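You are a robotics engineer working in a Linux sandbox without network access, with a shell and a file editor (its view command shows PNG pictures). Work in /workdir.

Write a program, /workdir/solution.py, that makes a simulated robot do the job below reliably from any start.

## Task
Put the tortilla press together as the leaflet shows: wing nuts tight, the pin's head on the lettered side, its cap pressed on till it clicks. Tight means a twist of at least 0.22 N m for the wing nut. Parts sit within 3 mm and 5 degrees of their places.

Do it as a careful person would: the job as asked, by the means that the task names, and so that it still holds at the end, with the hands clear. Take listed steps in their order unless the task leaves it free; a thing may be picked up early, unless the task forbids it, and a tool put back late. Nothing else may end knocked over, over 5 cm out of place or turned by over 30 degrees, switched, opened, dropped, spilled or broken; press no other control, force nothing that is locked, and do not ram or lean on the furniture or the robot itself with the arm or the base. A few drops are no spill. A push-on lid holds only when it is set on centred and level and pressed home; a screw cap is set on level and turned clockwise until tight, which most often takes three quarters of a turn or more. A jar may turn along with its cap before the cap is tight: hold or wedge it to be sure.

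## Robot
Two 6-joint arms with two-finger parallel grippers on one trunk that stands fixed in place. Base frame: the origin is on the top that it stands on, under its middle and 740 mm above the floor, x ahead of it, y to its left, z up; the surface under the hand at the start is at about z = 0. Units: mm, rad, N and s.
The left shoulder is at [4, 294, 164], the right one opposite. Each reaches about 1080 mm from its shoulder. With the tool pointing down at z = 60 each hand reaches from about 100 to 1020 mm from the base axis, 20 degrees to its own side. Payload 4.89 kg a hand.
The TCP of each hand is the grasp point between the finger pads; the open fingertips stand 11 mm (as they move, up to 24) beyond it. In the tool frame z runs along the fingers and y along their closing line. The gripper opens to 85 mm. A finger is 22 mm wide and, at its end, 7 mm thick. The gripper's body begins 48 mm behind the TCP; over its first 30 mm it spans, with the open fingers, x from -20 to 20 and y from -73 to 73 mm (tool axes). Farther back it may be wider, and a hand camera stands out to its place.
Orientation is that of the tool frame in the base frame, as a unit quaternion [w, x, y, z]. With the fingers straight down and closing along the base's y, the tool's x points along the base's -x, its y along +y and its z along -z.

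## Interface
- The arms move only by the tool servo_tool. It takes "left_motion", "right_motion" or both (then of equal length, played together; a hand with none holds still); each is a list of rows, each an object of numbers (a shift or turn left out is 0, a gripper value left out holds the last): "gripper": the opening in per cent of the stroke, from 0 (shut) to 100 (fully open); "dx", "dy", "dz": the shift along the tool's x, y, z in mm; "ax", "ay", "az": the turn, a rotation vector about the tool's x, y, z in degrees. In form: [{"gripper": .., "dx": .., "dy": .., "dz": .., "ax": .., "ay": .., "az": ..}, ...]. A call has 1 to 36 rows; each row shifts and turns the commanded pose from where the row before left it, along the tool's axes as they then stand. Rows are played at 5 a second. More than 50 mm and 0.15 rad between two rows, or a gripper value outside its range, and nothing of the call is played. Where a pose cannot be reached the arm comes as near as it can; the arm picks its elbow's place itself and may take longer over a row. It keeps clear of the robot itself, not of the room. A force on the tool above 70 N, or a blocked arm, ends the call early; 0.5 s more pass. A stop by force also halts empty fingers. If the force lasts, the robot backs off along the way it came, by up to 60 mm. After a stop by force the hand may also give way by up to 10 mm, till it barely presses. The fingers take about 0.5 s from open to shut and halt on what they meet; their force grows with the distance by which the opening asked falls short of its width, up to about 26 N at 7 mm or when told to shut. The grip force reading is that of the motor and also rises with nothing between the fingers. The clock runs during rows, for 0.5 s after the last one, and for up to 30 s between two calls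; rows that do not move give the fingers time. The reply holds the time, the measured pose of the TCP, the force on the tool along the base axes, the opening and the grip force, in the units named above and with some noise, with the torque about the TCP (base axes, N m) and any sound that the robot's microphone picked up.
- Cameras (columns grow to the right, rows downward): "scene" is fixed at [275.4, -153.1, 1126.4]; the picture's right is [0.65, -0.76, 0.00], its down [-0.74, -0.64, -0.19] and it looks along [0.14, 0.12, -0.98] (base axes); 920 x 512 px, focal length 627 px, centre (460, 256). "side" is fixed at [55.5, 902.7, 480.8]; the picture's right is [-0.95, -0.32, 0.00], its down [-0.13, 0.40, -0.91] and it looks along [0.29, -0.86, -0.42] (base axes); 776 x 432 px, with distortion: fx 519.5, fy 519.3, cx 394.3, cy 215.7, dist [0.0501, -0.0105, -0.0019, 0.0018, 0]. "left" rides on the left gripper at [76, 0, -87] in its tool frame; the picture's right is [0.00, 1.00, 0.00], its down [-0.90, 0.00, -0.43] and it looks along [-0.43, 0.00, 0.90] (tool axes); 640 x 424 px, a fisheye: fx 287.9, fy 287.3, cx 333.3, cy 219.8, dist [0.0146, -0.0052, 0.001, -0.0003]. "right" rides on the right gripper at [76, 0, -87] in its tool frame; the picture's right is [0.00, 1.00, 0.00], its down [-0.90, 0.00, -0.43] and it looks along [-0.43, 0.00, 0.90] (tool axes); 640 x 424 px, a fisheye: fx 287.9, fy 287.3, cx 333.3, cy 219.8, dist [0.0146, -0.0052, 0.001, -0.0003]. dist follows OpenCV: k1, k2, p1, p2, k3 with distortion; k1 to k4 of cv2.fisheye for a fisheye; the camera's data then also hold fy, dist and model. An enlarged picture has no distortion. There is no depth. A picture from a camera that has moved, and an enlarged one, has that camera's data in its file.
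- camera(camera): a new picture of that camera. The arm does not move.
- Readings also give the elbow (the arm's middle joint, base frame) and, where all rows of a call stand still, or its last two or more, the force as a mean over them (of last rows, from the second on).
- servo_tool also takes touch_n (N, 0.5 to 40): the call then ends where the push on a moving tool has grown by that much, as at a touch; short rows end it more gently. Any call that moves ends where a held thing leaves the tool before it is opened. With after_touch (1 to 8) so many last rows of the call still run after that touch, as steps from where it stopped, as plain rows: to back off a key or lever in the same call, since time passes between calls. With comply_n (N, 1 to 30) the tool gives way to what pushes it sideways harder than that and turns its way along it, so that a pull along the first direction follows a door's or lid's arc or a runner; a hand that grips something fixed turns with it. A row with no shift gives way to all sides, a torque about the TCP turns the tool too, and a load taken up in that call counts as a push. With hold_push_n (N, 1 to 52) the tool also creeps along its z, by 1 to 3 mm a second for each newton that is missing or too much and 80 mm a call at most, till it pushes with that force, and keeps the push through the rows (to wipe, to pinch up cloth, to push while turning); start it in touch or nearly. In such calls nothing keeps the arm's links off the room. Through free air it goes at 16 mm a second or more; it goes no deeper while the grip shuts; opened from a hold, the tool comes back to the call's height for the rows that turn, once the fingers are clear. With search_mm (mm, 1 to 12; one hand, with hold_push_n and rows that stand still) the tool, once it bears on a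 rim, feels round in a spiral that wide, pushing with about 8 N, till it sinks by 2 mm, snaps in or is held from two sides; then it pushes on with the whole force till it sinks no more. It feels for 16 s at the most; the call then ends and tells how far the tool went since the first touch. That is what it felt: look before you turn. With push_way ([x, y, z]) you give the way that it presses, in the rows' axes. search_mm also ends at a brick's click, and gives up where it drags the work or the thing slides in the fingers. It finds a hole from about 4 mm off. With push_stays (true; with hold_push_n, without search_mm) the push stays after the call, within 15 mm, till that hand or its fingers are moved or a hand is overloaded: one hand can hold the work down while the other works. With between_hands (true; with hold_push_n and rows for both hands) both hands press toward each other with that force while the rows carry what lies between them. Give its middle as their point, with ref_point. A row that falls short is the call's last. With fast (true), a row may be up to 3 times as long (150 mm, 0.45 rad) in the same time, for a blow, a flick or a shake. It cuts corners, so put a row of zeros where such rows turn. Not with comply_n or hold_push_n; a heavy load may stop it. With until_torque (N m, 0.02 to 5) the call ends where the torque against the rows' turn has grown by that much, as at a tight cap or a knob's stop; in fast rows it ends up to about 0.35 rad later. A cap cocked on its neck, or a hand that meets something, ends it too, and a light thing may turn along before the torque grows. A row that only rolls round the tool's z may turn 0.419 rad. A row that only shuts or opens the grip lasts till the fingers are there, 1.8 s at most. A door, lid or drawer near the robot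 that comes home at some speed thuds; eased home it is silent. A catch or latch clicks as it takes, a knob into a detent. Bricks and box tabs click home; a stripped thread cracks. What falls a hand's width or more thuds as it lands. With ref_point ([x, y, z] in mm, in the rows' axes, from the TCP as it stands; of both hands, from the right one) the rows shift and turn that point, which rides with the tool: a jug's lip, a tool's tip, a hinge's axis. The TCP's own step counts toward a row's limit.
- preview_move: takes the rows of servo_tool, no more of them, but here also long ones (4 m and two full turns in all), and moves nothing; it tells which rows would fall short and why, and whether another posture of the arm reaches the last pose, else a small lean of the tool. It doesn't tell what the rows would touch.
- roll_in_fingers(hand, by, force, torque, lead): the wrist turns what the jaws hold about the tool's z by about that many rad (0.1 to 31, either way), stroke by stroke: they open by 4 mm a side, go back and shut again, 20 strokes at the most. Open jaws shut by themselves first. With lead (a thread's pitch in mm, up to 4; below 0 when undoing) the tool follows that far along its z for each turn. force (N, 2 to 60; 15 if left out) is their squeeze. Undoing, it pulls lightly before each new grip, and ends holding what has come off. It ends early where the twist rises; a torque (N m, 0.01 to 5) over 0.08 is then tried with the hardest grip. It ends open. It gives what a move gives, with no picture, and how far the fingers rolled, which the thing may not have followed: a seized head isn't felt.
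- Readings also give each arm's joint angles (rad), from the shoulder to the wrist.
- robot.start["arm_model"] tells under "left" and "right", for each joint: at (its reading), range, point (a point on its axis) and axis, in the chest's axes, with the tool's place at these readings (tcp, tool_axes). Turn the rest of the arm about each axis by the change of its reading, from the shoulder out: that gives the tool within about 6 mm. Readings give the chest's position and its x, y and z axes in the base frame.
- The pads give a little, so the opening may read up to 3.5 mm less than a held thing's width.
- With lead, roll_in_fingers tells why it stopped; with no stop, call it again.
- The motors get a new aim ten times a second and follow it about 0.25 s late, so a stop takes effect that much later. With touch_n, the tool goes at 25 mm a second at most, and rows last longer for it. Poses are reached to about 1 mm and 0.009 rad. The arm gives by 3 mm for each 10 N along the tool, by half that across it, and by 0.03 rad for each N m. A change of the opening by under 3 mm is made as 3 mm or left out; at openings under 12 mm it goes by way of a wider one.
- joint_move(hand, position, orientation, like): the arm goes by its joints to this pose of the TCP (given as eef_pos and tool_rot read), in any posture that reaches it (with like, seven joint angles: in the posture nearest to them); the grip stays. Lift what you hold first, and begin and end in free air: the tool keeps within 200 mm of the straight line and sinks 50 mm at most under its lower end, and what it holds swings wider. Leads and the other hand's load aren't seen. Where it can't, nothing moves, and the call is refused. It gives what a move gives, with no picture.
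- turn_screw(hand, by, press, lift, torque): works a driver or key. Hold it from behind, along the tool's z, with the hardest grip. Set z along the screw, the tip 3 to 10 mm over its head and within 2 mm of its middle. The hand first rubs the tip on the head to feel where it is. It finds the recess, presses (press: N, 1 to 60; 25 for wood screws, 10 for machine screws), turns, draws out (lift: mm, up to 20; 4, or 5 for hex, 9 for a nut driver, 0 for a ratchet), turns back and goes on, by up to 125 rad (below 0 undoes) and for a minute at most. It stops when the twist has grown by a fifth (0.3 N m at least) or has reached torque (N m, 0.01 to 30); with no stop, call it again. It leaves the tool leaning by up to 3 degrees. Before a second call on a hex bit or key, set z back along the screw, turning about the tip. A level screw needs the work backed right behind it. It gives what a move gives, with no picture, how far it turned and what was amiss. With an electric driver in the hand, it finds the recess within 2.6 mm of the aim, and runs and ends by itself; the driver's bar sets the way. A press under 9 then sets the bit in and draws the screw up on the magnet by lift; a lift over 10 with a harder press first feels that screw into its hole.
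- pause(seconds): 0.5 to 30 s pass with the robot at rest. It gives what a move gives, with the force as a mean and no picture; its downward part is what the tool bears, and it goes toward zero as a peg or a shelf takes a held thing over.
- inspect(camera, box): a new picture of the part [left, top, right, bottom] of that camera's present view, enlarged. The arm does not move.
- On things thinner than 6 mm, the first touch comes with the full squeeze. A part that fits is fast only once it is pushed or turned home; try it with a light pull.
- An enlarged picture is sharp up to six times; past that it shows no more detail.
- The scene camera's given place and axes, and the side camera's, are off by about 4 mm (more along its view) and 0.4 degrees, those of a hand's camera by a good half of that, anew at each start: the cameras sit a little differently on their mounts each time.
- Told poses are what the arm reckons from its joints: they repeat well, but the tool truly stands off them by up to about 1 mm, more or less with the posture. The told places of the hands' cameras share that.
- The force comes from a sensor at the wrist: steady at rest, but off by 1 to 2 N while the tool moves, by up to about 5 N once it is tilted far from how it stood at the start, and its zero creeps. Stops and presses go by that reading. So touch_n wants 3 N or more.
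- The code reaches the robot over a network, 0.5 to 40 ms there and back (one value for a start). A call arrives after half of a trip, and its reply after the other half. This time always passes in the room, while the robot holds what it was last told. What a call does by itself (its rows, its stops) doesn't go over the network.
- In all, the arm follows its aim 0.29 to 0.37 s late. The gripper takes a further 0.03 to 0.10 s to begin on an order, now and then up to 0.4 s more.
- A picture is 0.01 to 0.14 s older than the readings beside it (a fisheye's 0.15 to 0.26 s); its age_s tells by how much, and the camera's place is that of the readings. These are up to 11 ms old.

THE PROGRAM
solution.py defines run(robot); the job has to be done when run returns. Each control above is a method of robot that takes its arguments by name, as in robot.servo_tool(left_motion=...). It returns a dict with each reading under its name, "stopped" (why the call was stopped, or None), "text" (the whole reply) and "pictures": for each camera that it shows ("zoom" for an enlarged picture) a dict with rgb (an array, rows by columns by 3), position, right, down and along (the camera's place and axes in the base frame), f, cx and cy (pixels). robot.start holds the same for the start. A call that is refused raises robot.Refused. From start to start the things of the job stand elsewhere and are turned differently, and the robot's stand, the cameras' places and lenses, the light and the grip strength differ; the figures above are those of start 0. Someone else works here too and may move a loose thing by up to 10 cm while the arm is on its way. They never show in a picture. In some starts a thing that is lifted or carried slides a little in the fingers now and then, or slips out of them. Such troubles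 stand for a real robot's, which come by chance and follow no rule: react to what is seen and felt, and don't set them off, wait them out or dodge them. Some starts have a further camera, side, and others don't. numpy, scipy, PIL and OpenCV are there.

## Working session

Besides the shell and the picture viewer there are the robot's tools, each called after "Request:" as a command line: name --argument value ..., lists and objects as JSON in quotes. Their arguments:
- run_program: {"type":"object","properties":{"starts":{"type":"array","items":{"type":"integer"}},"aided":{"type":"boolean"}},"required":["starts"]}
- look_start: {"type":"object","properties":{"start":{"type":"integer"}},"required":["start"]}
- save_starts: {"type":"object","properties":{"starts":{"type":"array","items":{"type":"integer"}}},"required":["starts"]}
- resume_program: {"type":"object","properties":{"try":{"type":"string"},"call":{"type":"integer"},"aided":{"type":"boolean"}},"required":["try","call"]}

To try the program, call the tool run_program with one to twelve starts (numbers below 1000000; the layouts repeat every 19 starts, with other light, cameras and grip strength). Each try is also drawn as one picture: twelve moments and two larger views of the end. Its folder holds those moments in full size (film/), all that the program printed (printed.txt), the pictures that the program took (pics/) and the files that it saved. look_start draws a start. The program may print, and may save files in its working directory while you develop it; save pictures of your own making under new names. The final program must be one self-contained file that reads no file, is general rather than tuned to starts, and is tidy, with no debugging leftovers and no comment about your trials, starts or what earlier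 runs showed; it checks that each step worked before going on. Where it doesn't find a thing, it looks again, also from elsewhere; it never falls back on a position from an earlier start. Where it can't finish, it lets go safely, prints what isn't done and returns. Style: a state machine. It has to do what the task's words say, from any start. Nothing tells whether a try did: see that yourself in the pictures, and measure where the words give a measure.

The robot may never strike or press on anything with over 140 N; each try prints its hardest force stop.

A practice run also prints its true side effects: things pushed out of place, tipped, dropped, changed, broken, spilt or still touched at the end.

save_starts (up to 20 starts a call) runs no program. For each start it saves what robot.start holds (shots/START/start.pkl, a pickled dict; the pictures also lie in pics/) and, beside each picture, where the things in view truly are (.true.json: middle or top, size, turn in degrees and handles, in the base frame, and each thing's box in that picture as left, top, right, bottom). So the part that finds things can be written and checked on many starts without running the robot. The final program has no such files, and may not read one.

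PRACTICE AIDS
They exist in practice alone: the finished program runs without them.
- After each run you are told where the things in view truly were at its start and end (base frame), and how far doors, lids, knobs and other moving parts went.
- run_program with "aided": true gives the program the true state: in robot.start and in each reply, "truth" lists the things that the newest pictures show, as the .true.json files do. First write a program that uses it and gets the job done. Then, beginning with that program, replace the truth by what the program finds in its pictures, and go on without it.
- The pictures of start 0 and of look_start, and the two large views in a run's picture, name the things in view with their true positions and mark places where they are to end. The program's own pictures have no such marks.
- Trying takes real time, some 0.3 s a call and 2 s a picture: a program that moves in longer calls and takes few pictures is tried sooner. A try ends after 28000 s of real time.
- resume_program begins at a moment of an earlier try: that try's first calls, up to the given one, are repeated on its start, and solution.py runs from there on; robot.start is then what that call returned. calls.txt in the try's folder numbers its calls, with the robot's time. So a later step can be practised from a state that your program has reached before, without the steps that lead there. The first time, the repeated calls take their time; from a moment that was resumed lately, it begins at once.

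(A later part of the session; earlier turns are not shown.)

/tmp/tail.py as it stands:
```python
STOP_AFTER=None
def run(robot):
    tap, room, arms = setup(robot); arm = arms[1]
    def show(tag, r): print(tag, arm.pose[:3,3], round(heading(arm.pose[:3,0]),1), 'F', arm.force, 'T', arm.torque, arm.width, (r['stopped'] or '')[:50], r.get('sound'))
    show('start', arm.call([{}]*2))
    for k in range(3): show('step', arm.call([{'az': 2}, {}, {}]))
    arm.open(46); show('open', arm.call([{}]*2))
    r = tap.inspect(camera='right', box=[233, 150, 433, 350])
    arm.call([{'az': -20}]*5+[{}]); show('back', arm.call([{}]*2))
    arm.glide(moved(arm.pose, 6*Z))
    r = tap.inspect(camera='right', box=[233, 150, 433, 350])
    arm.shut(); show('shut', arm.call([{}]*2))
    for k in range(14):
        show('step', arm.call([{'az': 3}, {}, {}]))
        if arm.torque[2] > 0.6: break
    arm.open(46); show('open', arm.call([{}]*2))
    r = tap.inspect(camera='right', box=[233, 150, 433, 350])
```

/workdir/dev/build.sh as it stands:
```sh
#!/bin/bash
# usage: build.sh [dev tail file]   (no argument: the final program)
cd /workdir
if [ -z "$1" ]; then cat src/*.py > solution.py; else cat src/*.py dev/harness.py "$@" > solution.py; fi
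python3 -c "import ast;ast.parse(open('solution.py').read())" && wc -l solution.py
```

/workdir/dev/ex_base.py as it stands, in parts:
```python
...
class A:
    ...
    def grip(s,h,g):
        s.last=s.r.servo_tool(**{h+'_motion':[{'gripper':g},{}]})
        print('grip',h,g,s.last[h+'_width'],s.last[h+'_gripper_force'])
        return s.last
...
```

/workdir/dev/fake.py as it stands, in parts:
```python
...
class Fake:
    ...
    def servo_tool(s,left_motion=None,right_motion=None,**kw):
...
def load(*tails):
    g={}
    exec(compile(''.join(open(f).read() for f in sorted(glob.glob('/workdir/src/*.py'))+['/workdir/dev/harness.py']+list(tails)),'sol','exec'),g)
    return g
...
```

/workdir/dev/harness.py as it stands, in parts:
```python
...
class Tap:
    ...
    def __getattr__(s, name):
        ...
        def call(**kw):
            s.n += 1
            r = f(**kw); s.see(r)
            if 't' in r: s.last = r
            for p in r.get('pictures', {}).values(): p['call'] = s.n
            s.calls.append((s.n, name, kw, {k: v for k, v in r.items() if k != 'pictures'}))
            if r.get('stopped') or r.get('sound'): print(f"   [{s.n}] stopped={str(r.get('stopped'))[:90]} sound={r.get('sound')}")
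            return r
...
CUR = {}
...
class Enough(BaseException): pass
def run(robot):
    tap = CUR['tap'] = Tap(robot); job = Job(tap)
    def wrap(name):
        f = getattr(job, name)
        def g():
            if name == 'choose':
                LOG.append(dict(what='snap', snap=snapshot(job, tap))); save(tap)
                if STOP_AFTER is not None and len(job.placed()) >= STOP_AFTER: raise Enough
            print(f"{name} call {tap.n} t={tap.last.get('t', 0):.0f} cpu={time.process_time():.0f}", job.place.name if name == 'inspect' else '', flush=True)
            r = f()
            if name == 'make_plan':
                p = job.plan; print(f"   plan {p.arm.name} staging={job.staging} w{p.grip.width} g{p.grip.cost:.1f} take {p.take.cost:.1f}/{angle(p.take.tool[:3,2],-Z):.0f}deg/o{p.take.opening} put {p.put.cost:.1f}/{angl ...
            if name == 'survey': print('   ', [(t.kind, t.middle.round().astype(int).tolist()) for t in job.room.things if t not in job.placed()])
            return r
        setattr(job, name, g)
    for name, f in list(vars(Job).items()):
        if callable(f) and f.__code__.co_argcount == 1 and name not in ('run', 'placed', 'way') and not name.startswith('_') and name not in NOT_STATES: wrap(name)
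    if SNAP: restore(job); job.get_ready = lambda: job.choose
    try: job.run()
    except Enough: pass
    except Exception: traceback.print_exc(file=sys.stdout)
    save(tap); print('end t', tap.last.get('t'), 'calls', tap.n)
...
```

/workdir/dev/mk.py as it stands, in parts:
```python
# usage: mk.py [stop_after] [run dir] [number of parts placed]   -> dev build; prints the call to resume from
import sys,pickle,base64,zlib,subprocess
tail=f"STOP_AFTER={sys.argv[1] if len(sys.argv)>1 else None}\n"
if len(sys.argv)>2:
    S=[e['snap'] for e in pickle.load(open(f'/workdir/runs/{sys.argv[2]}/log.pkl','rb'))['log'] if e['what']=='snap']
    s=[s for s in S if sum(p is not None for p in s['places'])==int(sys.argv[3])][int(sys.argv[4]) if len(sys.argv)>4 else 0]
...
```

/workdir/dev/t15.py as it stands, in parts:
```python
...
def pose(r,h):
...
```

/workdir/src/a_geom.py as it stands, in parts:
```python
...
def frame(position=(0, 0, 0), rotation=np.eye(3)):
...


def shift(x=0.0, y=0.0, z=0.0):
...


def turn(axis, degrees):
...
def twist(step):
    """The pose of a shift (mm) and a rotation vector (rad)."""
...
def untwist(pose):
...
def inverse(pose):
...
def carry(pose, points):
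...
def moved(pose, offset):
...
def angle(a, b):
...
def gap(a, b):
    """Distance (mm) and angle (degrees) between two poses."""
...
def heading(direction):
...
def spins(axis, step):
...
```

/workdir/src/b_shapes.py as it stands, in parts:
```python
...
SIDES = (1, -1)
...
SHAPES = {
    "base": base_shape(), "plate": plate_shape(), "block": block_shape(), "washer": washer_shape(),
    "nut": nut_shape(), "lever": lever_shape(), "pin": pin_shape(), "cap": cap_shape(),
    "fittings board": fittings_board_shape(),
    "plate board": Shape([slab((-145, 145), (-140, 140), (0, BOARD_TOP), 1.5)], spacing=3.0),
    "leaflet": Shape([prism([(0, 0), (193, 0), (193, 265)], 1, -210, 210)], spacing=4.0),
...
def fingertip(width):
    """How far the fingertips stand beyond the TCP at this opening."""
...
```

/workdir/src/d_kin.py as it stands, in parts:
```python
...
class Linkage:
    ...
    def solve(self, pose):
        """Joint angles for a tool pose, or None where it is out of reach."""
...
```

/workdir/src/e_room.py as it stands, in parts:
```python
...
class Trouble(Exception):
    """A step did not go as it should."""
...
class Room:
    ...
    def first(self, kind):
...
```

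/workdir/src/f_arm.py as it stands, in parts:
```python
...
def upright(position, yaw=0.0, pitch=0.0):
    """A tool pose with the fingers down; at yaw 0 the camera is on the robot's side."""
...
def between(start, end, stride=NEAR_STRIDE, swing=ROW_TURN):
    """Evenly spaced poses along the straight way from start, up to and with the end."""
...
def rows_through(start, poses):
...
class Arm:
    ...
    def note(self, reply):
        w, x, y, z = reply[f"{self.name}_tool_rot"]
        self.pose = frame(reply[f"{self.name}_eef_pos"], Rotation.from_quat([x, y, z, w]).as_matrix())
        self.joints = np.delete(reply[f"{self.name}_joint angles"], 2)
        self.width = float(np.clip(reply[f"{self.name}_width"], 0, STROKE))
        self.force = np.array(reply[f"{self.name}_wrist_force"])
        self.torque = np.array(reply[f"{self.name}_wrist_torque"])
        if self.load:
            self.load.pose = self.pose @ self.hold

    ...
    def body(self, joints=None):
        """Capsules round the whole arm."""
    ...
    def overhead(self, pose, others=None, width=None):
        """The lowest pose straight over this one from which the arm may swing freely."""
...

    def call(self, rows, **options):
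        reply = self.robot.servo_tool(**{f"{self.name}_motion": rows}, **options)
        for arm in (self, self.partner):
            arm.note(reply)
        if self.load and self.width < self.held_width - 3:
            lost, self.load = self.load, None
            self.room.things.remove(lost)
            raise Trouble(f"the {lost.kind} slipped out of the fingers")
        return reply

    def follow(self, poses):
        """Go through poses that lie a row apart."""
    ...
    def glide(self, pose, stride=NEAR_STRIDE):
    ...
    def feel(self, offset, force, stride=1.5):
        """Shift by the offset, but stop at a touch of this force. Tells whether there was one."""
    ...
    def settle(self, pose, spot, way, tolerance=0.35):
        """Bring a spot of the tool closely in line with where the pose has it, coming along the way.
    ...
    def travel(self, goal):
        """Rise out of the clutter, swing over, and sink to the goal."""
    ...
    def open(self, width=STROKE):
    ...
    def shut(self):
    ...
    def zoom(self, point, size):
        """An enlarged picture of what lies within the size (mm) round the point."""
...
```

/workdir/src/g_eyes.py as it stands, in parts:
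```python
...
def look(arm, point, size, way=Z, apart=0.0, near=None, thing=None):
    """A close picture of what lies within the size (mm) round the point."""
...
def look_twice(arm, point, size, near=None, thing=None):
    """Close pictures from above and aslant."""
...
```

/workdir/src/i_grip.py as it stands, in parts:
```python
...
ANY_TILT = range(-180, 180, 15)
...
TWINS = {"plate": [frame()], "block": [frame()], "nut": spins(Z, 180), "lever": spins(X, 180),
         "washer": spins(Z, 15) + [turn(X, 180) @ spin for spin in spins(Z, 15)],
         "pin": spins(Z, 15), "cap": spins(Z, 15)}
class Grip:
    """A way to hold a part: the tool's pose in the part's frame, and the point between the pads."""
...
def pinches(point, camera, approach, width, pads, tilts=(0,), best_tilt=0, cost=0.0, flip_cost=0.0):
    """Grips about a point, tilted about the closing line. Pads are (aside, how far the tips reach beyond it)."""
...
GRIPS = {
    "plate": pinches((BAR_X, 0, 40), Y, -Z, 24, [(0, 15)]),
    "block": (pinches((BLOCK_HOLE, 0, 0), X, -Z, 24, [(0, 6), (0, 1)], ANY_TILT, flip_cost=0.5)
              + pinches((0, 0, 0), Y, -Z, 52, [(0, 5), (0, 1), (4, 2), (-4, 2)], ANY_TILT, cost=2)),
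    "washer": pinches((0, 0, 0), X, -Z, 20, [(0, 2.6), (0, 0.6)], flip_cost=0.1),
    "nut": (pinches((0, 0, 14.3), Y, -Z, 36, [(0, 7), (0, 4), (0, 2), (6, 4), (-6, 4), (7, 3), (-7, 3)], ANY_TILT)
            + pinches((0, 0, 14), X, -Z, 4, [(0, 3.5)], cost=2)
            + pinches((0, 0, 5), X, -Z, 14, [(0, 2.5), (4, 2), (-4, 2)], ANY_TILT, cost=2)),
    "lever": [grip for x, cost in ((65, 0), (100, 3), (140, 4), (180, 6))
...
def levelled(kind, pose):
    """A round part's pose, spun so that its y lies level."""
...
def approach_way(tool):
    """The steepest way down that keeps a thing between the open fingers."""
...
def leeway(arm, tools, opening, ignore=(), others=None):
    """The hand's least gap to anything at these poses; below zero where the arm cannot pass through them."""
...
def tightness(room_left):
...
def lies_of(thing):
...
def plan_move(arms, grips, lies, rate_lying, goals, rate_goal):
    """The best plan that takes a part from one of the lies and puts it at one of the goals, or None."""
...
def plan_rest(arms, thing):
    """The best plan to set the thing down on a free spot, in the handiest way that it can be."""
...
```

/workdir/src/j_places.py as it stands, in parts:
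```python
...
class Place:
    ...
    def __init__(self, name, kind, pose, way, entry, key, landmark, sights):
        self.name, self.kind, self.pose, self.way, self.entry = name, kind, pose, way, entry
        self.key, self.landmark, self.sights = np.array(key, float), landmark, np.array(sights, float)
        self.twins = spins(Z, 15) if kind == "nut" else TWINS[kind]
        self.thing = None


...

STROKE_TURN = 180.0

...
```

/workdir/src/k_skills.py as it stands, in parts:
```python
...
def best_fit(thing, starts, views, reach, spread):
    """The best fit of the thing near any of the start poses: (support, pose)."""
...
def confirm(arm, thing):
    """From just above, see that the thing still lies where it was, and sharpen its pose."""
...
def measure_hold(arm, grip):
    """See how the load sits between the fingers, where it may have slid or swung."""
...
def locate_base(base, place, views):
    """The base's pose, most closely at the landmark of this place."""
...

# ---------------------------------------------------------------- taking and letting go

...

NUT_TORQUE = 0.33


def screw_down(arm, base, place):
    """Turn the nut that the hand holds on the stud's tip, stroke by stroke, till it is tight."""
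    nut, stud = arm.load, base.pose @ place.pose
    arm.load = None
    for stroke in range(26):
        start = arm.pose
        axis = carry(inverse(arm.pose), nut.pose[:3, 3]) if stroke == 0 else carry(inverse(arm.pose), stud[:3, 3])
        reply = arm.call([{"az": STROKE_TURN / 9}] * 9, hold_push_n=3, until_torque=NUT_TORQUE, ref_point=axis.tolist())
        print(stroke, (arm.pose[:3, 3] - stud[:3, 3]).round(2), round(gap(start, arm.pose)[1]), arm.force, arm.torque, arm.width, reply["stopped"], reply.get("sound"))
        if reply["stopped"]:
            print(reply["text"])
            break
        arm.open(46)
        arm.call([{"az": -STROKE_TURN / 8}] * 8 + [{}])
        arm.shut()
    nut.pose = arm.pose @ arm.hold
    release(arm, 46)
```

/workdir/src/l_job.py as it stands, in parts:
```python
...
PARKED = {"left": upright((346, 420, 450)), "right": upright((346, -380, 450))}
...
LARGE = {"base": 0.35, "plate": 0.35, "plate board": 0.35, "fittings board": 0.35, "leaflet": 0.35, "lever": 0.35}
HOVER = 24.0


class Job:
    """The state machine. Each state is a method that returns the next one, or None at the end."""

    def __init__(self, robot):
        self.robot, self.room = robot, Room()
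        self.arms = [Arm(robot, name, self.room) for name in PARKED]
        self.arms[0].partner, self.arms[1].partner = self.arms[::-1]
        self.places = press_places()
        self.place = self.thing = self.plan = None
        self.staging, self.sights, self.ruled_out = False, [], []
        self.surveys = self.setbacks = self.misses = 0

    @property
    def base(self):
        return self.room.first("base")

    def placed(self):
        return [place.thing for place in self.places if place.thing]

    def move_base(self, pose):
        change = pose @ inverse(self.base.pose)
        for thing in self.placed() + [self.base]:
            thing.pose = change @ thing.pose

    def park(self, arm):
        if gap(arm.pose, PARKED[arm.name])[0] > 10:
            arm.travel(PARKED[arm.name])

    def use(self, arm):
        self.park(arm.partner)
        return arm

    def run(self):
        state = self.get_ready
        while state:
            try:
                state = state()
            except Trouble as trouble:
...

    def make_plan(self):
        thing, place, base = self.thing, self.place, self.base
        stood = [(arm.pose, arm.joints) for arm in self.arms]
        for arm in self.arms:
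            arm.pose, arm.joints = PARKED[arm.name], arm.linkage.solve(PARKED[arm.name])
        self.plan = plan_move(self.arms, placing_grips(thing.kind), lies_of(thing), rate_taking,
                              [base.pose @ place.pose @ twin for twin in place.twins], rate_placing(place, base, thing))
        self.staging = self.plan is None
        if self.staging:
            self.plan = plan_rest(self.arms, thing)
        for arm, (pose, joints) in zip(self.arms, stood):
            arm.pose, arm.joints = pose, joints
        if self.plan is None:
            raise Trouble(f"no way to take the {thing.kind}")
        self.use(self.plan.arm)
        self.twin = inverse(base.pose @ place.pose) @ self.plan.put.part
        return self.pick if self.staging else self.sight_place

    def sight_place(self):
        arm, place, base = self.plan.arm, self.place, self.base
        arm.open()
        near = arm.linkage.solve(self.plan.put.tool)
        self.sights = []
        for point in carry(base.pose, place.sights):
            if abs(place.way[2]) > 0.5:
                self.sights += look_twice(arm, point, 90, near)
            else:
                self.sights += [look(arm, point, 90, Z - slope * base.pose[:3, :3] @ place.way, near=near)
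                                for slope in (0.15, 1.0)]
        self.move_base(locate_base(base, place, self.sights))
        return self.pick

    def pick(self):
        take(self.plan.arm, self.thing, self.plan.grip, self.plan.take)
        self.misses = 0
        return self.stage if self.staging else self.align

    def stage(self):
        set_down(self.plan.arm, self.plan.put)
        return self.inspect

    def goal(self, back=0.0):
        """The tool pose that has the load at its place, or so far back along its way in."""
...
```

```bash
cd /workdir && python3 - <<'E'
s=open('src/j_places.py').read()
a=s.index('STROKE_TURN = 180.0')
s=s[:a]+'''HOVER = 24.0
STROKE_TURN, STROKE_OPENING = 180.0, 46.0


def placing_path(kind, tool, way, entry):
    """The tool poses that putting a part in its place passes through, the last one first."""
    if kind == "washer":
        tool = moved(tool, -3 * way)
    path = [moved(tool, -back * way) for back in (0, entry / 2, entry + 3, entry + HOVER)]
    if kind == "nut":
        return [moved(tool, 3 * Z) @ turn(Z, degrees) for degrees in np.linspace(STROKE_TURN + 10, 20, 6)] + path[1:]
    return [moved(tool, 25 * Z)] + path if abs(way[2]) < 0.5 else path


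def backing_tools(head):
    """Poses in which shut fingers bear on the pin's head, whose face has this pose."""
    tools = []
    for spin, flip, tilt in product(spins(Z, 20), SIDES, (0, 20, 40, 60)):
        lean = np.radians(tilt)
        corner = np.array([6 * flip, 0, fingertip(0) - (5 if tilt else 9)])
        contact = corner + 5 * np.array([flip * np.cos(lean), 0, np.sin(lean)])
        square = frame(rotation=np.column_stack([flip * Z, -flip * Y, X]))
        tools.append(head @ spin @ square @ turn(Y, flip * tilt) @ shift(*-contact))
    return tools


def backing(arm, pin, partner_tools):
    """The handiest pose for backing the pin while the other hand is at those poses, with its cost."""
    head = levelled("pin", pin.pose)
    others = np.vstack([arm.partner.body(arm.partner.linkage.solve(tool)) for tool in partner_tools])
    for cost, tool in sorted(((awkwardness(arm, tool), tool) for tool in backing_tools(head)),
                             key=lambda option: option[0])[:24]:
        path = [moved(tool, back * head[:3, 2]) for back in (6, 0, -12)]
        if (cost < np.inf and leeway(arm, path, 0, [pin], others) > 1.5
                and arm.overhead(path[-1], others, 0) is not None):
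            return cost, tool
    return np.inf, None


def rate_placing(place, room, thing):
    way = room.first("base").pose[:3, :3] @ place.way

    def rate(arm, grip, tool):
        path = placing_path(place.kind, tool, way, place.entry)
        openings = ((STROKE_OPENING, 0),) if place.kind == "nut" else ((grip.width + 9, 0), (grip.width + 4, 1))
        if arm.overhead(path[-1], width=grip.width) is None:
            return np.inf, 0
        cost, opening = min((extra + tightness(leeway(arm, path, opening, [thing])), opening)
                            for opening, extra in openings)
        if place.kind == "cap" and cost < np.inf:
            cost += backing(arm.partner, room.first("pin"), [moved(tool, 5 * way), path[-1]])[0]
        return cost, opening
    return rate


def fit_for_placing(kind, grip):
    """A nut has to be held square to be turned."""
    return kind != "nut" or (grip.tool[2, 2] < -0.99 and np.linalg.norm(carry(inverse(grip.tool), (0, 0, 0))[:2]) < 3.5)
'''
s=s.replace('''        self.twins = spins(Z, 15) if kind == "nut" else TWINS[kind]
''','''        self.twins = spins(Z, 15) if kind == "nut" else TWINS[kind]
''')
open('src/j_places.py','w').write(s)

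s=open('src/i_grip.py').read()
s=s.replace('''    "nut": (pinches((0, 0, 14.3), Y, -Z, 36, [(0, 7), (0, 4), (0, 2), (6, 4), (-6, 4), (7, 3), (-7, 3)], ANY_TILT)
            + pinches((0, 0, 14), X, -Z, 4, [(0, 3.5)], cost=2)
            + pinches((0, 0, 5), X, -Z, 14, [(0, 2.5), (4, 2), (-4, 2)], ANY_TILT, cost=2)),''','''    "nut": (pinches((0, 0, 5), X, -Z, 14, [(0, 2), (4, 2), (-4, 2)], ANY_TILT)
            + pinches((0, 0, 14.3), Y, -Z, 36, [(0, 7), (0, 4), (0, 2), (6, 4), (-6, 4), (7, 3), (-7, 3)], ANY_TILT, cost=1)
            + pinches((0, 0, 14), X, -Z, 4, [(0, 3.5)], cost=2)),''')
open('src/i_grip.py','w').write(s)

s=open('src/f_arm.py').read()
s=s.replace('''    def call(self, rows, **options):
        reply = self.robot.servo_tool(**{f"{self.name}_motion": rows}, **options)
        for arm in (self, self.partner):
            arm.note(reply)
        if self.load and self.width < self.held_width - 3:
''','''    def call(self, rows, partner_rows=None, **options):
        if partner_rows:
            options[f"{self.partner.name}_motion"] = partner_rows
        reply = self.robot.servo_tool(**{f"{self.name}_motion": rows}, **options)
        for arm in (self, self.partner):
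            arm.note(reply)
        if self.load and self.width < min(1.0, self.held_width - 0.8):
''')
s=s.replace('''        self.force = np.array(reply[f"{self.name}_wrist_force"])''','''        self.force = np.array(reply.get(f"{self.name}_mean force", reply[f"{self.name}_wrist_force"]))''')
open('src/f_arm.py','w').write(s)

s=open('src/k_skills.py').read()
a=s.index('# ---------------------------------------------------------------- taking and letting go')
s=s[:a]+'''def misplacement(place, base, pose):
    """By how many mm and degrees a part at this pose is off its place."""
    target, centre = base.pose @ place.pose, SHAPES[place.kind].centre
    distance = max(np.linalg.norm(carry(target, point) - carry(pose, point)) for point in (centre, (0, 0, 0)))
    if len(place.twins) > 2:
        return distance, min(angle(pose[:3, 2], (target @ twin)[:3, 2]) for twin in place.twins)
    return distance, min(gap(pose, target @ twin)[1] for twin in place.twins)


# ---------------------------------------------------------------- taking and letting go

def shortfall(arm, goal, way):
    return float((goal[:3, 3] - arm.pose[:3, 3]) @ way)


def lower(arm, goal, way, force=5.0, beyond=0.0):
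    """Go along the way to the goal, or till a touch. Gives the mm by which the hand stayed short."""
    touched = arm.feel(way * (shortfall(arm, goal, way) + beyond), force)
    short = shortfall(arm, goal, way)
    if touched:
        arm.glide(moved(arm.pose, -0.5 * way))
    return short


def feel_round(arm, goal, way):
    """With the load on a rim, feel for the hole and push it in. Gives the mm by which the hand stayed short."""
    arm.call([{}, {}], hold_push_n=9, search_mm=3, push_way=(way @ arm.pose[:3, :3]).tolist())
    return shortfall(arm, goal, way)


def take(arm, thing, grip, stance):
    """Grip the thing and lift it."""
    spin = inverse(thing.pose) @ stance.part
    way = approach_way(stance.tool)
    arm.open(max(stance.opening, 44))
    arm.travel(moved(stance.tool, -45 * way))
    confirm(arm, thing)
    stance.part = thing.pose @ spin
    tool = stance.part @ grip.tool
    arm.open(stance.opening)
    arm.settle(moved(tool, -22 * way), (0, 0, 15), way, 0.6)
    if lower(arm, tool, way) > 2.5:
        raise Trouble(f"the fingers met something on their way to the {thing.kind}")
    arm.shut()
    if not max(grip.width - 4.5, 0.8) < arm.width < grip.width + 3:
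        raise Trouble(f"the fingers did not close on the {thing.kind}")
    astray = twist(untwist(inverse(arm.pose) @ tool) * (1, 0, 1, 0, 1, 0))
    arm.load, arm.hold, arm.held_width = thing, astray @ inverse(grip.tool), arm.width
    arm.follow(between(arm.pose, moved(arm.pose, -10 * way), 3) + [moved(arm.pose, -back * way) for back in (20, 32, 45)])
    measure_hold(arm, grip)


def release(arm, opening=0.0):
    """Open the fingers and draw the hand away."""
    way = approach_way(arm.pose)
    arm.load = None
    arm.open(max(opening, arm.width + 6))
    arm.follow([moved(arm.pose, -back * way) for back in (4, 10, 20, 32, 45)])


def set_down(arm, stance):
    """Put the load down to rest at the stance."""
    thing, tool = arm.load, stance.part @ inverse(arm.hold)
    arm.travel(moved(tool, 20 * Z))
    lower(arm, tool, -Z, 3.5, 2.0)
    release(arm, stance.opening)
    thing.examined = False


def present_grip(arm, grip):
    """The grip as the load truly sits in it."""
    return Grip(inverse(arm.hold), grip.point, grip.width, 0.0)


# ---------------------------------------------------------------- fastening

NUT_TORQUE = 0.30
HUB_GRIP_HEIGHT = 30.5
CAP_FORCE = 32.0
GIVE = 0.22


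def start_thread(arm):
    """Give the nut on the stud's tip half a turn. Tells whether the thread then holds it against a light pull."""
    down = -arm.pose[2, :3]
    row = dict(zip(("ax", "ay", "az"), (down * STROKE_TURN / 24).tolist()))
    reply = arm.call([row] * 24 + [{}] * 2, hold_push_n=3, push_way=down.tolist(), until_torque=0.2,
                     ref_point=arm.hold[:3, 3].tolist())
    pushing, start = arm.force[2], arm.pose
    arm.glide(moved(start, 2.8 * Z), 1.0)
    holds = pushing - arm.force[2] > 6
    print("thread", pushing, arm.force, reply["stopped"])
    arm.glide(moved(start, 0.8 * Z))
    return holds and not reply["stopped"]


def screw_down(arm, seat):
    """Turn the started nut, a stroke after the other, till the steady twist on it says tight."""
    nut, arm.load = arm.load, None
    wings = heading(nut.pose[:3, 0])
    wings += 180 * round((heading(-arm.pose[:3, 0]) + STROKE_TURN - 25 - wings) / 180 - 0.25)
    height, snug = nut.pose[2, 3], False
    for _ in range(24):
        arm.open(STROKE_OPENING)
        arm.glide(upright((*seat[:2, 3], max(height, seat[2, 3]) + HUB_GRIP_HEIGHT), wings))
    return False


def press_together(arm, way):
    """Push the held cap along the way while the other hand pushes back as hard. Tells whether it clicked."""
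    return False
'''
open('src/k_skills.py','w').write(s)
E
grep -n "mean force" runs/013_start0/printed.txt | head -3; python3 - <<'E'
import pickle
D=pickle.load(open('/workdir/runs/013_start0/log.pkl','rb'))
print([k for k in D['calls'][0][3].keys()])
print(D['calls'][0][3]['text'])
for c in D['calls']:
    if c[1]=='servo_tool' and 'sound' in c[3]['text']: print(c[0], c[3]['text'][-200:])
E
```

```text
49:left_mean force: [-0.69, 0.05, -0.04]
58:right_mean force: [-0.32, 0.22, 6.69]
['stopped', 'text', 't', 'left_eef_pos', 'left_tool_rot', 'left_wrist_force', 'left_mean force', 'left_wrist_torque', 'left_width', 'left_gripper_force', 'left_joint angles', 'left_elbow', 'right_eef_pos', 'right_tool_rot', 'right_wrist_force', 'right_mean force', 'right_wrist_torque', 'right_width', 'right_gripper_force', 'right_joint angles', 'right_elbow', "right joints allow a turn about the tool's z of", 'chest position', 'chest axes']
t: 204.4
left_eef_pos: [346.4, 420.6, 448.3]
left_tool_rot: [-0.002, 0.001, 1.0, -0.001]
left_wrist_force: [-0.9, 0.1, 0.1]
left_mean force: [-0.81, 0.13, 0.15]
left_wrist_torque: [-0.02, -0.14, 0.02]
left_width: 84.9
left_gripper_force: 0.0
left_joint angles: [-0.489, -0.506, 0.0, 1.67, 1.161, 1.571, -0.49]
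left_elbow: [-119.0, 316.8, 536.2]
right_eef_pos: [344.8, -117.7, 88.6]
right_tool_rot: [0.001, 0.867, -0.498, 0.001]
right_wrist_force: [-0.2, 0.4, 0.7]
right_mean force: [0.23, 0.29, 0.8]
right_wrist_torque: [-0.06, -0.01, 0.01]
right_width: 85.2
right_gripper_force: 0.0
right_joint angles: [0.489, -0.003, 0.0, 2.293, 2.29, 1.573, -1.611]
right_elbow: [56.0, -414.0, 588.8]
right joints allow a turn about the tool's z of: [4.538, -1.396]
chest position: [0.1, -0.1, 164.2]
chest axes: [[1.0, 0.0, 0.0], [0.0, 1.0, 0.0], [0.0, 0.0, 1.0]]
```

```bash
cd /workdir && python3 - <<'E'
s=open('src/k_skills.py').read()
a=s.index('NUT_TORQUE = 0.30')
s=s[:a]+'''NUT_TORQUE = 0.33
HUB_GRIP_HEIGHT = 30.5
CAP_FORCE = 32.0
GIVE = 0.22


def start_thread(arm):
    """Give the nut on the stud's tip half a turn. Tells whether the thread then holds it against a light pull."""
    down = -arm.pose[2, :3]
    row = dict(zip(("ax", "ay", "az"), (down * STROKE_TURN / 24).tolist()))
    reply = arm.call([row] * 24 + [{}] * 2, hold_push_n=3, push_way=down.tolist(), until_torque=0.2,
                     ref_point=arm.hold[:3, 3].tolist())
    pushing, start = arm.force[2], arm.pose
    arm.glide(moved(start, 2.8 * Z), 1.0)
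    holds = pushing - arm.force[2] > 6
    print("thread", pushing, arm.force, reply["stopped"], arm.pose[:3, 3] - start[:3, 3])
    arm.glide(moved(start, 0.8 * Z))
    return holds and not reply["stopped"]


def regrip_nut(arm, point, back):
    """Let go of the nut, roll back by so many degrees over the point, and grip it across its hub.

    Gives the twist that the wrist reads with nothing in the fingers.
    """
    arm.open(STROKE_OPENING)
    idle, count = arm.torque[2], int(back // 23) + 1
    square = rows_through(arm.pose, between(arm.pose, upright(point, heading(-arm.pose[:3, 0]))))
    arm.call(square + [{"az": -back / count}] * count + [{}, {}, {"gripper": 0}, {}])
    if arm.width < 0.8:
        raise Trouble("the wing nut has come off the stud")
    return idle


def screw_down(arm, seat):
    """Turn the started nut, stroke by stroke, and its last degrees in small steps. Tells whether it got tight."""
    nut, arm.load = arm.load, None
    back = (heading(nut.pose[:3, 0]) - heading(-arm.pose[:3, 0]) - 10) % 180 + 10
    lift, left, snug = nut.pose[2, 3] + HUB_GRIP_HEIGHT - arm.pose[2, 3], 0.0, False
    for _ in range(60):
        if left < 3:
            idle = regrip_nut(arm, (*seat[:2], max(arm.pose[2, 3] + lift, seat[2] + HUB_GRIP_HEIGHT)), back)
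            left, back, lift = left + back, STROKE_TURN, 0.3
        before, count = heading(arm.pose[:3, 0]), int(left // 15) + 1
        if snug:
            reply = arm.call([{"az": 4}, {}, {}])
        else:
            reply = arm.call([{"az": left / count}] * count + [{}], hold_push_n=3, until_torque=0.1)
        left -= (before - heading(arm.pose[:3, 0]) + 30) % 360 - 30
        print("stroke", snug, round(left), arm.pose[:3, 3] - seat, arm.force, arm.torque[2] - idle, arm.width)
        if snug and arm.torque[2] - idle > NUT_TORQUE:
            return True
        snug = bool(reply["stopped"]) or arm.torque[2] - idle > 0.08
    return False


def press_together(arm, goal, way, idle):
    """Push the held cap along the way while the other hand pushes back as hard. Tells whether it clicked.

    Idle are the forces that the two wrists read before they touched.
    """
    hands, ways = (arm, arm.partner), (way, -way)

    def push_with(force):
        steps = [np.clip(GIVE * (force - push), -8, 2) for push in pushes]
        rows = [rows_through(hand.pose, [moved(hand.pose, step * along)]) + [{}] * 3
                for hand, step, along in zip(hands, steps, ways)]
        return "click" in arm.call(*rows)["text"]

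    clicked = False
    for _ in range(40):
        pushes = [(rest - hand.force) @ along for hand, rest, along in zip(hands, idle, ways)]
        print("press", np.array(pushes), shortfall(arm, goal, way), arm.partner.pose[:3, 3] @ way)
        if clicked or min(pushes) > CAP_FORCE or shortfall(arm, goal, way) < -7:
            break
        clicked = push_with(max(min(pushes), 0) + 4.5)
    push_with(0)
    return clicked
'''
open('src/k_skills.py','w').write(s)

s=open('src/l_job.py').read()
s=s.replace("HOVER = 24.0\n","")
a=s.index('    def make_plan(self):')
s=s[:a]+'''    def make_plan(self):
        thing, place, base = self.thing, self.place, self.base
        stood = [(arm.pose, arm.joints) for arm in self.arms]
        for arm in self.arms:
            arm.pose, arm.joints = PARKED[arm.name], arm.linkage.solve(PARKED[arm.name])
        grips = [grip for grip in GRIPS[thing.kind] if fit_for_placing(thing.kind, grip)]
        self.plan = plan_move(self.arms, grips, lies_of(thing), rate_taking,
                              [base.pose @ place.pose @ twin for twin in place.twins],
                              rate_placing(place, self.room, thing))
        self.staging = self.plan is None
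        if self.staging:
            self.plan = plan_rest(self.arms, thing)
        for arm, (pose, joints) in zip(self.arms, stood):
            arm.pose, arm.joints = pose, joints
        if self.plan is None:
            raise Trouble(f"no way to take the {thing.kind}")
        self.use(self.plan.arm)
        self.twin = inverse(base.pose @ place.pose) @ self.plan.put.part
        return self.pick if self.staging else self.sight_place

    def take_sights(self, arm, near):
        place, base = self.place, self.base
        self.sights = []
        for point in carry(base.pose, place.sights):
            if abs(place.way[2]) > 0.5:
                self.sights += look_twice(arm, point, 90, near)
            else:
                self.sights += [look(arm, point, 90, Z - slope * self.way(), near=near) for slope in (0.15, 1.0)]
        self.move_base(locate_base(base, place, self.sights))

    def sight_place(self):
        arm = self.plan.arm
        arm.open()
        self.take_sights(arm, arm.linkage.solve(self.plan.put.tool))
        return self.pick

    def pick(self):
        take(self.plan.arm, self.thing, self.plan.grip, self.plan.take)
        self.misses = 0
        return self.stage if self.staging else self.align

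    def stage(self):
        set_down(self.plan.arm, self.plan.put)
        return self.inspect

    def goal(self, back=0.0):
        """The tool pose that has the load at its place, or so far back along its way in."""
        tool = self.base.pose @ self.place.pose @ self.twin @ inverse(self.plan.arm.hold)
        return moved(tool, -back * self.way())

    def way(self):
        return self.base.pose[:3, :3] @ self.place.way

    def align(self):
        arm, place, base = self.plan.arm, self.place, self.base
        arm.travel(self.goal(place.entry + (6 if place.kind == "plate" else HOVER)))
        measure_hold(arm, self.plan.grip)
        views = [arm.zoom(point, 50) for point in carry(base.pose, place.sights)]
        self.move_base(locate_base(base, place, self.sights + views))
        return self.back_pin if place.kind == "cap" else self.insert

    def back_pin(self):
        arm, way = self.plan.arm, self.way()
        backer, pin = arm.partner, self.room.first("pin")
        tool = backing(backer, pin, [self.goal(-5), arm.pose])[1]
        if tool is None:
            raise Trouble("no room to back the pin")
        backer.shut()
        backer.travel(moved(tool, 12 * way))
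        self.idle = [arm.force, backer.force]
        print("backing short", lower(backer, tool, -way, 3.5, 6))
        return self.insert

    def insert(self):
        arm, place, way = self.plan.arm, self.place, self.way()
        arm.settle(self.goal(place.entry + 3), carry(arm.hold, place.key), way)
        if place.kind == "cap":
            self.idle[0] = arm.force
        allowed = {"washer": 4.5, "nut": place.entry + 2, "cap": place.entry + 3}.get(place.kind, 2.2)
        short = lower(arm, self.goal(), way, 4 if place.kind in ("washer", "nut", "cap") else 7, 1.5)
        print("short", short)
        if short > allowed and place.kind in ("block", "washer", "pin"):
            short = feel_round(arm, self.goal(), way)
            print("short after search", short)
        if short > allowed:
            return self.retry
        return {"nut": self.screw, "cap": self.press}.get(place.kind, self.let_go)

    def retry(self):
        arm, place, way = self.plan.arm, self.place, self.way()
        arm.glide(moved(arm.pose, way * shortfall(arm, self.goal(place.entry + HOVER), way)), 5)
        self.misses += 1
        if self.misses > 2 or self.thing.shape.radius > 100:
            raise Trouble(f"the {place.name} does not go in")
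        self.take_sights(arm, arm.joints)
        return self.align

    def screw(self):
        arm, seat = self.plan.arm, self.base.pose @ self.place.pose
        if not start_thread(arm):
            return self.retry
        tight = screw_down(arm, seat[:3, 3])
        self.thing.pose = frame(seat[:3, 3]) @ turn(Z, heading(arm.pose[:3, 0]))
        release(arm, STROKE_OPENING)
        if not tight:
            raise Trouble(f"the {self.place.name} does not get tight")
        return self.verify

    def press(self):
        arm, way = self.plan.arm, self.way()
        clicked = press_together(arm, self.goal(), way, self.idle)
        print("clicked", clicked)
        arm.partner.glide(moved(arm.partner.pose, 12 * way), 4)
        measure_hold(arm, self.plan.grip)
        return self.let_go

    def let_go(self):
        release(self.plan.arm, self.plan.put.opening)
        return self.verify

    def verify(self):
        arm, place, base, thing = self.use(self.plan.arm), self.place, self.base, self.thing
        arm.open()
        if place.kind == "washer":
            thing.pose = base.pose @ place.pose
        self.take_sights(arm, arm.joints)
        starts = [thing.pose @ turn(Z, yaw) for yaw in ((0, 15, 30, -15) if place.kind == "nut" else (0,))]
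        share, thing.pose = best_fit(thing, starts, self.sights, (3, 3, 2), (3, 3, 1, 1, 1, 5))
        print("verify", place.name, round(share, 2), np.array(misplacement(place, base, thing.pose)), untwist(inverse(base.pose @ place.pose) @ thing.pose)[:3])
        place.thing = thing
        self.setbacks = 0
        return self.choose

    def recover(self):
        self.setbacks += 1
        return None

    def finish(self):
        for arm in self.arms:
            self.park(arm)
        return None


def run(robot):
    Job(robot).run()
'''
open('src/l_job.py','w').write(s)
s=open('dev/harness.py').read()
s=s.replace("if r.get('stopped') or r.get('sound'): print(f\"   [{s.n}] stopped={str(r.get('stopped'))[:90]} sound={r.get('sound')}\")",
"extra = {k: v for k, v in r.items() if k not in ('stopped', 'text', 't', 'pictures', 'truth') and not k.startswith(('left', 'right', 'chest', 'the left tool', 'the right tool'))}\n            heard = [l for l in r.get('text', '').split('\\n') if 'click' in l or 'thud' in l or 'crack' in l or 'sound' in l or 'heard' in l]\n            if r.get('stopped') or extra or heard: print(f\"   [{s.n}] {str(r.get('stopped'))[11:80]} {extra or heard or ''}\")")
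s=s.replace("def run(robot):\n    tap = CUR","def run(robot):\n    out = sys.stdout; sys.stdout = open('trace.txt', 'w')\n    try: run_job(robot)\n    finally: sys.stdout.close(); sys.stdout = out\n    print(*[l[:150] for l in open('trace.txt').read().split('\\n') if l.startswith(('setback', 'not done', 'end', 'Trace'))], sep='\\n')\ndef run_job(robot):\n    tap = CUR")
open('dev/harness.py','w').write(s)
E
python3 dev/mk.py 10 013_start0 5
```

```text
2277 solution.py
resume at call 215
```

Request:
resume_program --try "013_start0" --call 215

```text
start 0: the program ran to its end; ended at 855 s after 243 calls; force stops 0; side effects: none; picture: runs/015_start0/film.png
truly, at the start (base frame, mm): press base middle [386.0, 58.0, 56.0], turned -91.0 degrees; top plate middle [398.0, 358.0, 38.0], turned -93.0 degrees; press lever middle [248.0, 334.0, 22.0], turned -89.0 degrees; lever pin middle [379.0, -308.0, 21.0], turned -86.0 degrees; bearing block middle [246.0, -227.0, 22.0], turned 107.0 degrees; washer middle [380.0, -182.0, 19.0], turned 4.0 degrees; bearing block middle [479.0, -267.0, 22.0], turned 74.0 degrees; washer middle [384.0, -242.0, 19.0], turned 4.0 degrees; pin cap middle [374.0, -402.0, 9.0], turned -112.0 degrees; wing nut middle [279.0, -132.0, 10.0], turned -170.0 degrees; wing nut middle [192.0, -144.0, 10.0], turned 58.0 degrees; press leaflet middle [628.0, 52.0, 133.0], turned -89.0 degrees; fittings board middle [364.0, -244.0, 11.0], turned -86.0 degrees
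truly, at the end (base frame, mm): press base middle [388.0, 57.0, 56.0], turned -91.0 degrees; top plate middle [388.0, 47.0, 52.0], turned -91.0 degrees; press lever middle [388.0, 67.0, 92.0], turned -91.0 degrees; lever pin middle [379.0, -308.0, 21.0], turned -86.0 degrees; bearing block middle [331.0, -64.0, 36.0], turned -91.0 degrees; washer middle [441.0, -77.0, 49.0], turned -23.0 degrees; bearing block middle [442.0, -65.0, 36.0], turned -91.0 degrees; washer middle [330.0, -76.0, 49.0], turned 106.0 degrees; pin cap middle [374.0, -402.0, 9.0], turned -112.0 degrees; wing nut middle [330.0, -76.0, 60.0], turned 114.0 degrees; wing nut middle [442.0, -78.0, 60.0], turned -153.0 degrees; plate board middle [387.0, 373.0, 5.0], turned -89.0 degrees
setback: the left hand has no sight of a thing
end t 855.3 calls 458
```

```bash
cd /workdir; cut -c1-150 runs/015_start0/trace.txt | sed -n '1,45p;78,140p'
```

```text
choose call 215 t=327 cpu=0 
inspect call 215 t=327 cpu=0 wing nut on the far side
   [217]  {'3.48 times; it has an f, cx and cy of its own': ''}
   [219]  {'3.50 times; it has an f, cx and cy of its own': ''}
   examine nut q=0.86 moved [-0.8  1.   2.7 -2.3 -0.5  1.1] pics [217, 219] 
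make_plan call 219 t=331 cpu=1 
   plan right staging=True w36 g2.2 take 2.1/30deg/o50 put 1.3/30deg
pick call 219 t=331 cpu=8 
   [222]  {'5.17 times; it has an f, cx and cy of its own': ''}
   confirm nut q=0.92 moved [ 0.2 -0.1  0.   0.1  0.  -0.1] pics [222] 
   [229]  {'4.40 times; it has an f, cx and cy of its own': ''}
   measure_hold nut q=0.92 moved [-0.1  0.2  0.2  0.3  0.   0.3] pics [229] 
stage call 229 t=359 cpu=8 
   [231] row 16 (right hand): the force on the tool changed by as much as was  {'stopped in row 16 (right hand)': "the force on the tool changed by as
inspect call 234 t=373 cpu=8 wing nut on the far side
   [237]  {'3.50 times; it has an f, cx and cy of its own': ''}
   [239]  {'4.38 times; it has an f, cx and cy of its own': ''}
   examine nut q=0.83 moved [ 0.  -0.1  0.5 -0.5  0.7 -0.3] pics [237, 239] 
make_plan call 239 t=378 cpu=9 
   plan right staging=False w14 g0.0 take 1.5/1deg/o28 put 0.9/0deg
sight_place call 239 t=378 cpu=9 
   [241]  {'3.02 times; it has an f, cx and cy of its own': ''}
   [243]  {'3.81 times; it has an f, cx and cy of its own': ''}
   locate_base base q=0.83 moved [-0.5  0.1 -0.6  0.  -0.  -0.6] pics [241, 243] 
pick call 243 t=384 cpu=10 
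   [246]  {'4.99 times; it has an f, cx and cy of its own': ''}
   confirm nut q=0.92 moved [-0.5  0.6  0.  -0.  -0.   0.1] pics [246] 
   [252]  {'4.22 times; it has an f, cx and cy of its own': ''}
   measure_hold nut q=0.90 moved [ 0.1 -0.  -0.   0.2 -0.5 -0. ] pics [252] 
align call 252 t=401 cpu=10 
   [254]  {'4.22 times; it has an f, cx and cy of its own': ''}
   measure_hold nut q=0.88 moved [-0.1  0.   0.  -0.   0.1  0.2] pics [254] 
   [255]  {'5.75 times; it has an f, cx and cy of its own': ''}
   locate_base base q=0.76 moved [ 0.  -0.   0.1  0.   0.  -0. ] pics [241, 243, 255] 
insert call 255 t=406 cpu=10 
   [258] row 7 (right hand): the force on the tool changed by as much as was a {'stopped in row 7 (right hand)': "the force on the tool changed by as 
short 5.58073540111649
screw call 259 t=414 cpu=10 
thread 2.0 [-1.5  -1.98 -4.1 ] None [0.7 0.5 0. ]
stroke False -1 [-0.01  0.1  39.48] [0.1 0.7 3.9] 0.03 4.0
stroke False 0 [-0.41 -0.2  38.58] [0.1 0.7 3.5] 0.02 4.0
stroke False 0 [-0.71 -0.7  39.08] [-0.4 -3.1  2.5] 0.019999999999999997 4.0
stroke False 0 [-0.51 -1.2  38.38] [-4.3 -7.3  2.8] 0.05 4.0
stroke False 0 [-0.51  0.1  37.68] [-3.5 -8.2  3.7] 0.03 4.0
stroke False -1 [ 0.69  2.1  37.78] [-2.5 -1.7  4.1] 0.04 4.0
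   [321]  {'3.01 times; it has an f, cx and cy of its own': ''}
   [323]  {'3.84 times; it has an f, cx and cy of its own': ''}
   locate_base base q=0.77 moved [ 1.2  0.7  0.7 -0.  -0.  -0. ] pics [321, 323] 
verify wing nut on the far side 0.9 [0.19 0.02] [0.   0.1  0.17]
choose call 323 t=568 cpu=11 
inspect call 323 t=568 cpu=11 wing nut on the lettered side
   [325]  {'3.47 times; it has an f, cx and cy of its own': ''}
   [327]  {'4.38 times; it has an f, cx and cy of its own': ''}
   examine nut q=0.83 moved [-2.1  0.5  3.3 -4.7  0.1 -0.5] pics [325, 327] 
make_plan call 327 t=574 cpu=12 
   plan right staging=False w36 g1.7 take 1.6/0deg/o50 put 0.7/0deg
sight_place call 327 t=574 cpu=13 
   [329]  {'3.02 times; it has an f, cx and cy of its own': ''}
   [331]  {'3.81 times; it has an f, cx and cy of its own': ''}
   locate_base base q=0.87 moved [1.4 0.2 0.2 0.  0.  0.4] pics [329, 331] 
pick call 331 t=581 cpu=14 
   [334]  {'5.14 times; it has an f, cx and cy of its own': ''}
   confirm nut q=0.93 moved [ 0.4 -0.  -0.   0.   0.   1. ] pics [334] 
   [339]  {'4.46 times; it has an f, cx and cy of its own': ''}
   measure_hold nut q=0.91 moved [-0.2 -0.2 -0.  -0.6  0.4  0.9] pics [339] 
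align call 339 t=595 cpu=14 
   [341]  {'4.49 times; it has an f, cx and cy of its own': ''}
   measure_hold nut q=0.91 moved [-0.   0.  -0.   0.1  0.2 -0.2] pics [341] 
   [342]  {'5.77 times; it has an f, cx and cy of its own': ''}
   locate_base base q=0.86 moved [ 0.1  0.1 -0.   0.   0.  -0.1] pics [329, 331, 342] 
insert call 342 t=601 cpu=14 
   [344] row 8 (right hand): the force on the tool changed by as much as was a {'stopped in row 8 (right hand)': "the force on the tool changed by as 
short 5.547626455716075
screw call 345 t=606 cpu=14 
thread 2.6 [ 1.02  1.35 -4.73] None [0. 0. 0.]
stroke False 0 [-0.66 -0.69 39.25] [-2.5 -1.   1.7] 0.01 4.0
stroke False 0 [-0.66 -0.49 38.95] [-5.6 -3.6  2.9] 0.04 4.0
stroke False 0 [-0.96 -1.29 38.15] [-7.4 -5.4  1.2] 0.04 4.0
stroke False 0 [-0.06  0.31 38.55] [-7.7 -4.6  1. ] 0.05 4.0
stroke False 0 [ 2.14  3.31 39.25] [-2.2  2.5  3.7] 0.04 4.0
stroke False 0 [ 3.14  0.21 38.45] [8.6 5.4 4.5] 0.05 4.3
stroke False 0 [-0.96 -1.99 37.25] [ 4.2 -0.1  1.7] 0.04 4.0
stroke False 0 [-3.46 -2.09 35.85] [-5.  -7.9  0.5] 0.03 4.0
   [375] row 6 (right hand): the torque grew by the amount asked; the commande {'stopped in row 6 (right hand)': 'the torque grew by the amount asked;
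stroke False 118 [ 2.34 -0.59 36.55] [-1.  -0.4  1.6] -0.02 4.0
stroke True 114 [ 2.34 -0.89 36.55] [-0.1  -0.74  0.75] 0.01 4.0
   [377] row 4 (right hand): the torque grew by the amount asked; the commande {'stopped in row 4 (right hand)': 'the torque grew by the amount asked;
stroke False 86 [ 1.34 -2.89 36.35] [-0.3  0.9  1. ] -0.02 4.0
stroke True 83 [ 1.14 -3.19 36.35] [-0.48 -0.83  0.69] 0.02 4.0
stroke False 0 [-0.36 -4.09 35.85] [-5.8 -4.4  2.4] 0.03 4.0
stroke False 0 [ 2.64  0.91 36.55] [ 0.  -0.1  4. ] 0.03 4.0
stroke False 0 [ 1.34  2.01 36.85] [7.2 7.7 1.1] 0.04 4.0
   [388] row 7 (right hand): the torque grew by the amount asked; the commande {'stopped in row 7 (right hand)': 'the torque grew by the amount asked;
stroke False 100 [-2.56  0.71 35.45] [1.6 0.1 0.4] -0.04 4.0
stroke True 97 [-2.46  0.91 35.45] [1.01 0.66 1.05] 0.060000000000000005 4.0
   [390] row 3 (right hand): the torque grew by the amount asked; the commande {'stopped in row 3 (right hand)': 'the torque grew by the amount asked;
stroke False 81 [-1.86  1.51 35.55] [1.4 2.  1.2] -0.15 4.0
stroke True 78 [-1.96  1.51 35.55] [ 0.25 -0.21  1.17] 0.09999999999999999 4.0
stroke True 74 [-2.06  1.41 35.55] [ 0.01 -0.22  1.2 ] 0.09999999999999999 4.3
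stroke True 70 [-2.26  1.41 35.55] [-0.23 -0.11  1.  ] 0.16 4.3
stroke True 66 [-2.26  1.71 35.55] [-0.17  0.71  1.04] 0.17 4.3
stroke True 62 [-2.26  1.91 35.65] [0.31 0.67 0.79] 0.25 4.7
stroke True 58 [-2.36  1.91 35.65] [-2.51  3.35  0.9 ] 0.28 4.7
stroke True 54 [-2.46  2.41 35.55] [-3.1   3.28  1.01] 0.29000000000000004 5.3
stroke True 51 [-2.76  2.41 35.65] [-2.86  3.55  1.31] 0.27 5.3
stroke True 46 [-2.96  2.61 35.75] [-3.34  3.74  1.35] 0.31 5.6
stroke True 42 [-3.36  2.41 35.75] [-3.51  3.5   1.31] 0.29000000000000004 5.9
stroke True 38 [-3.56  2.51 35.85] [-6.78  4.13  1.83] 0.32 6.5
```

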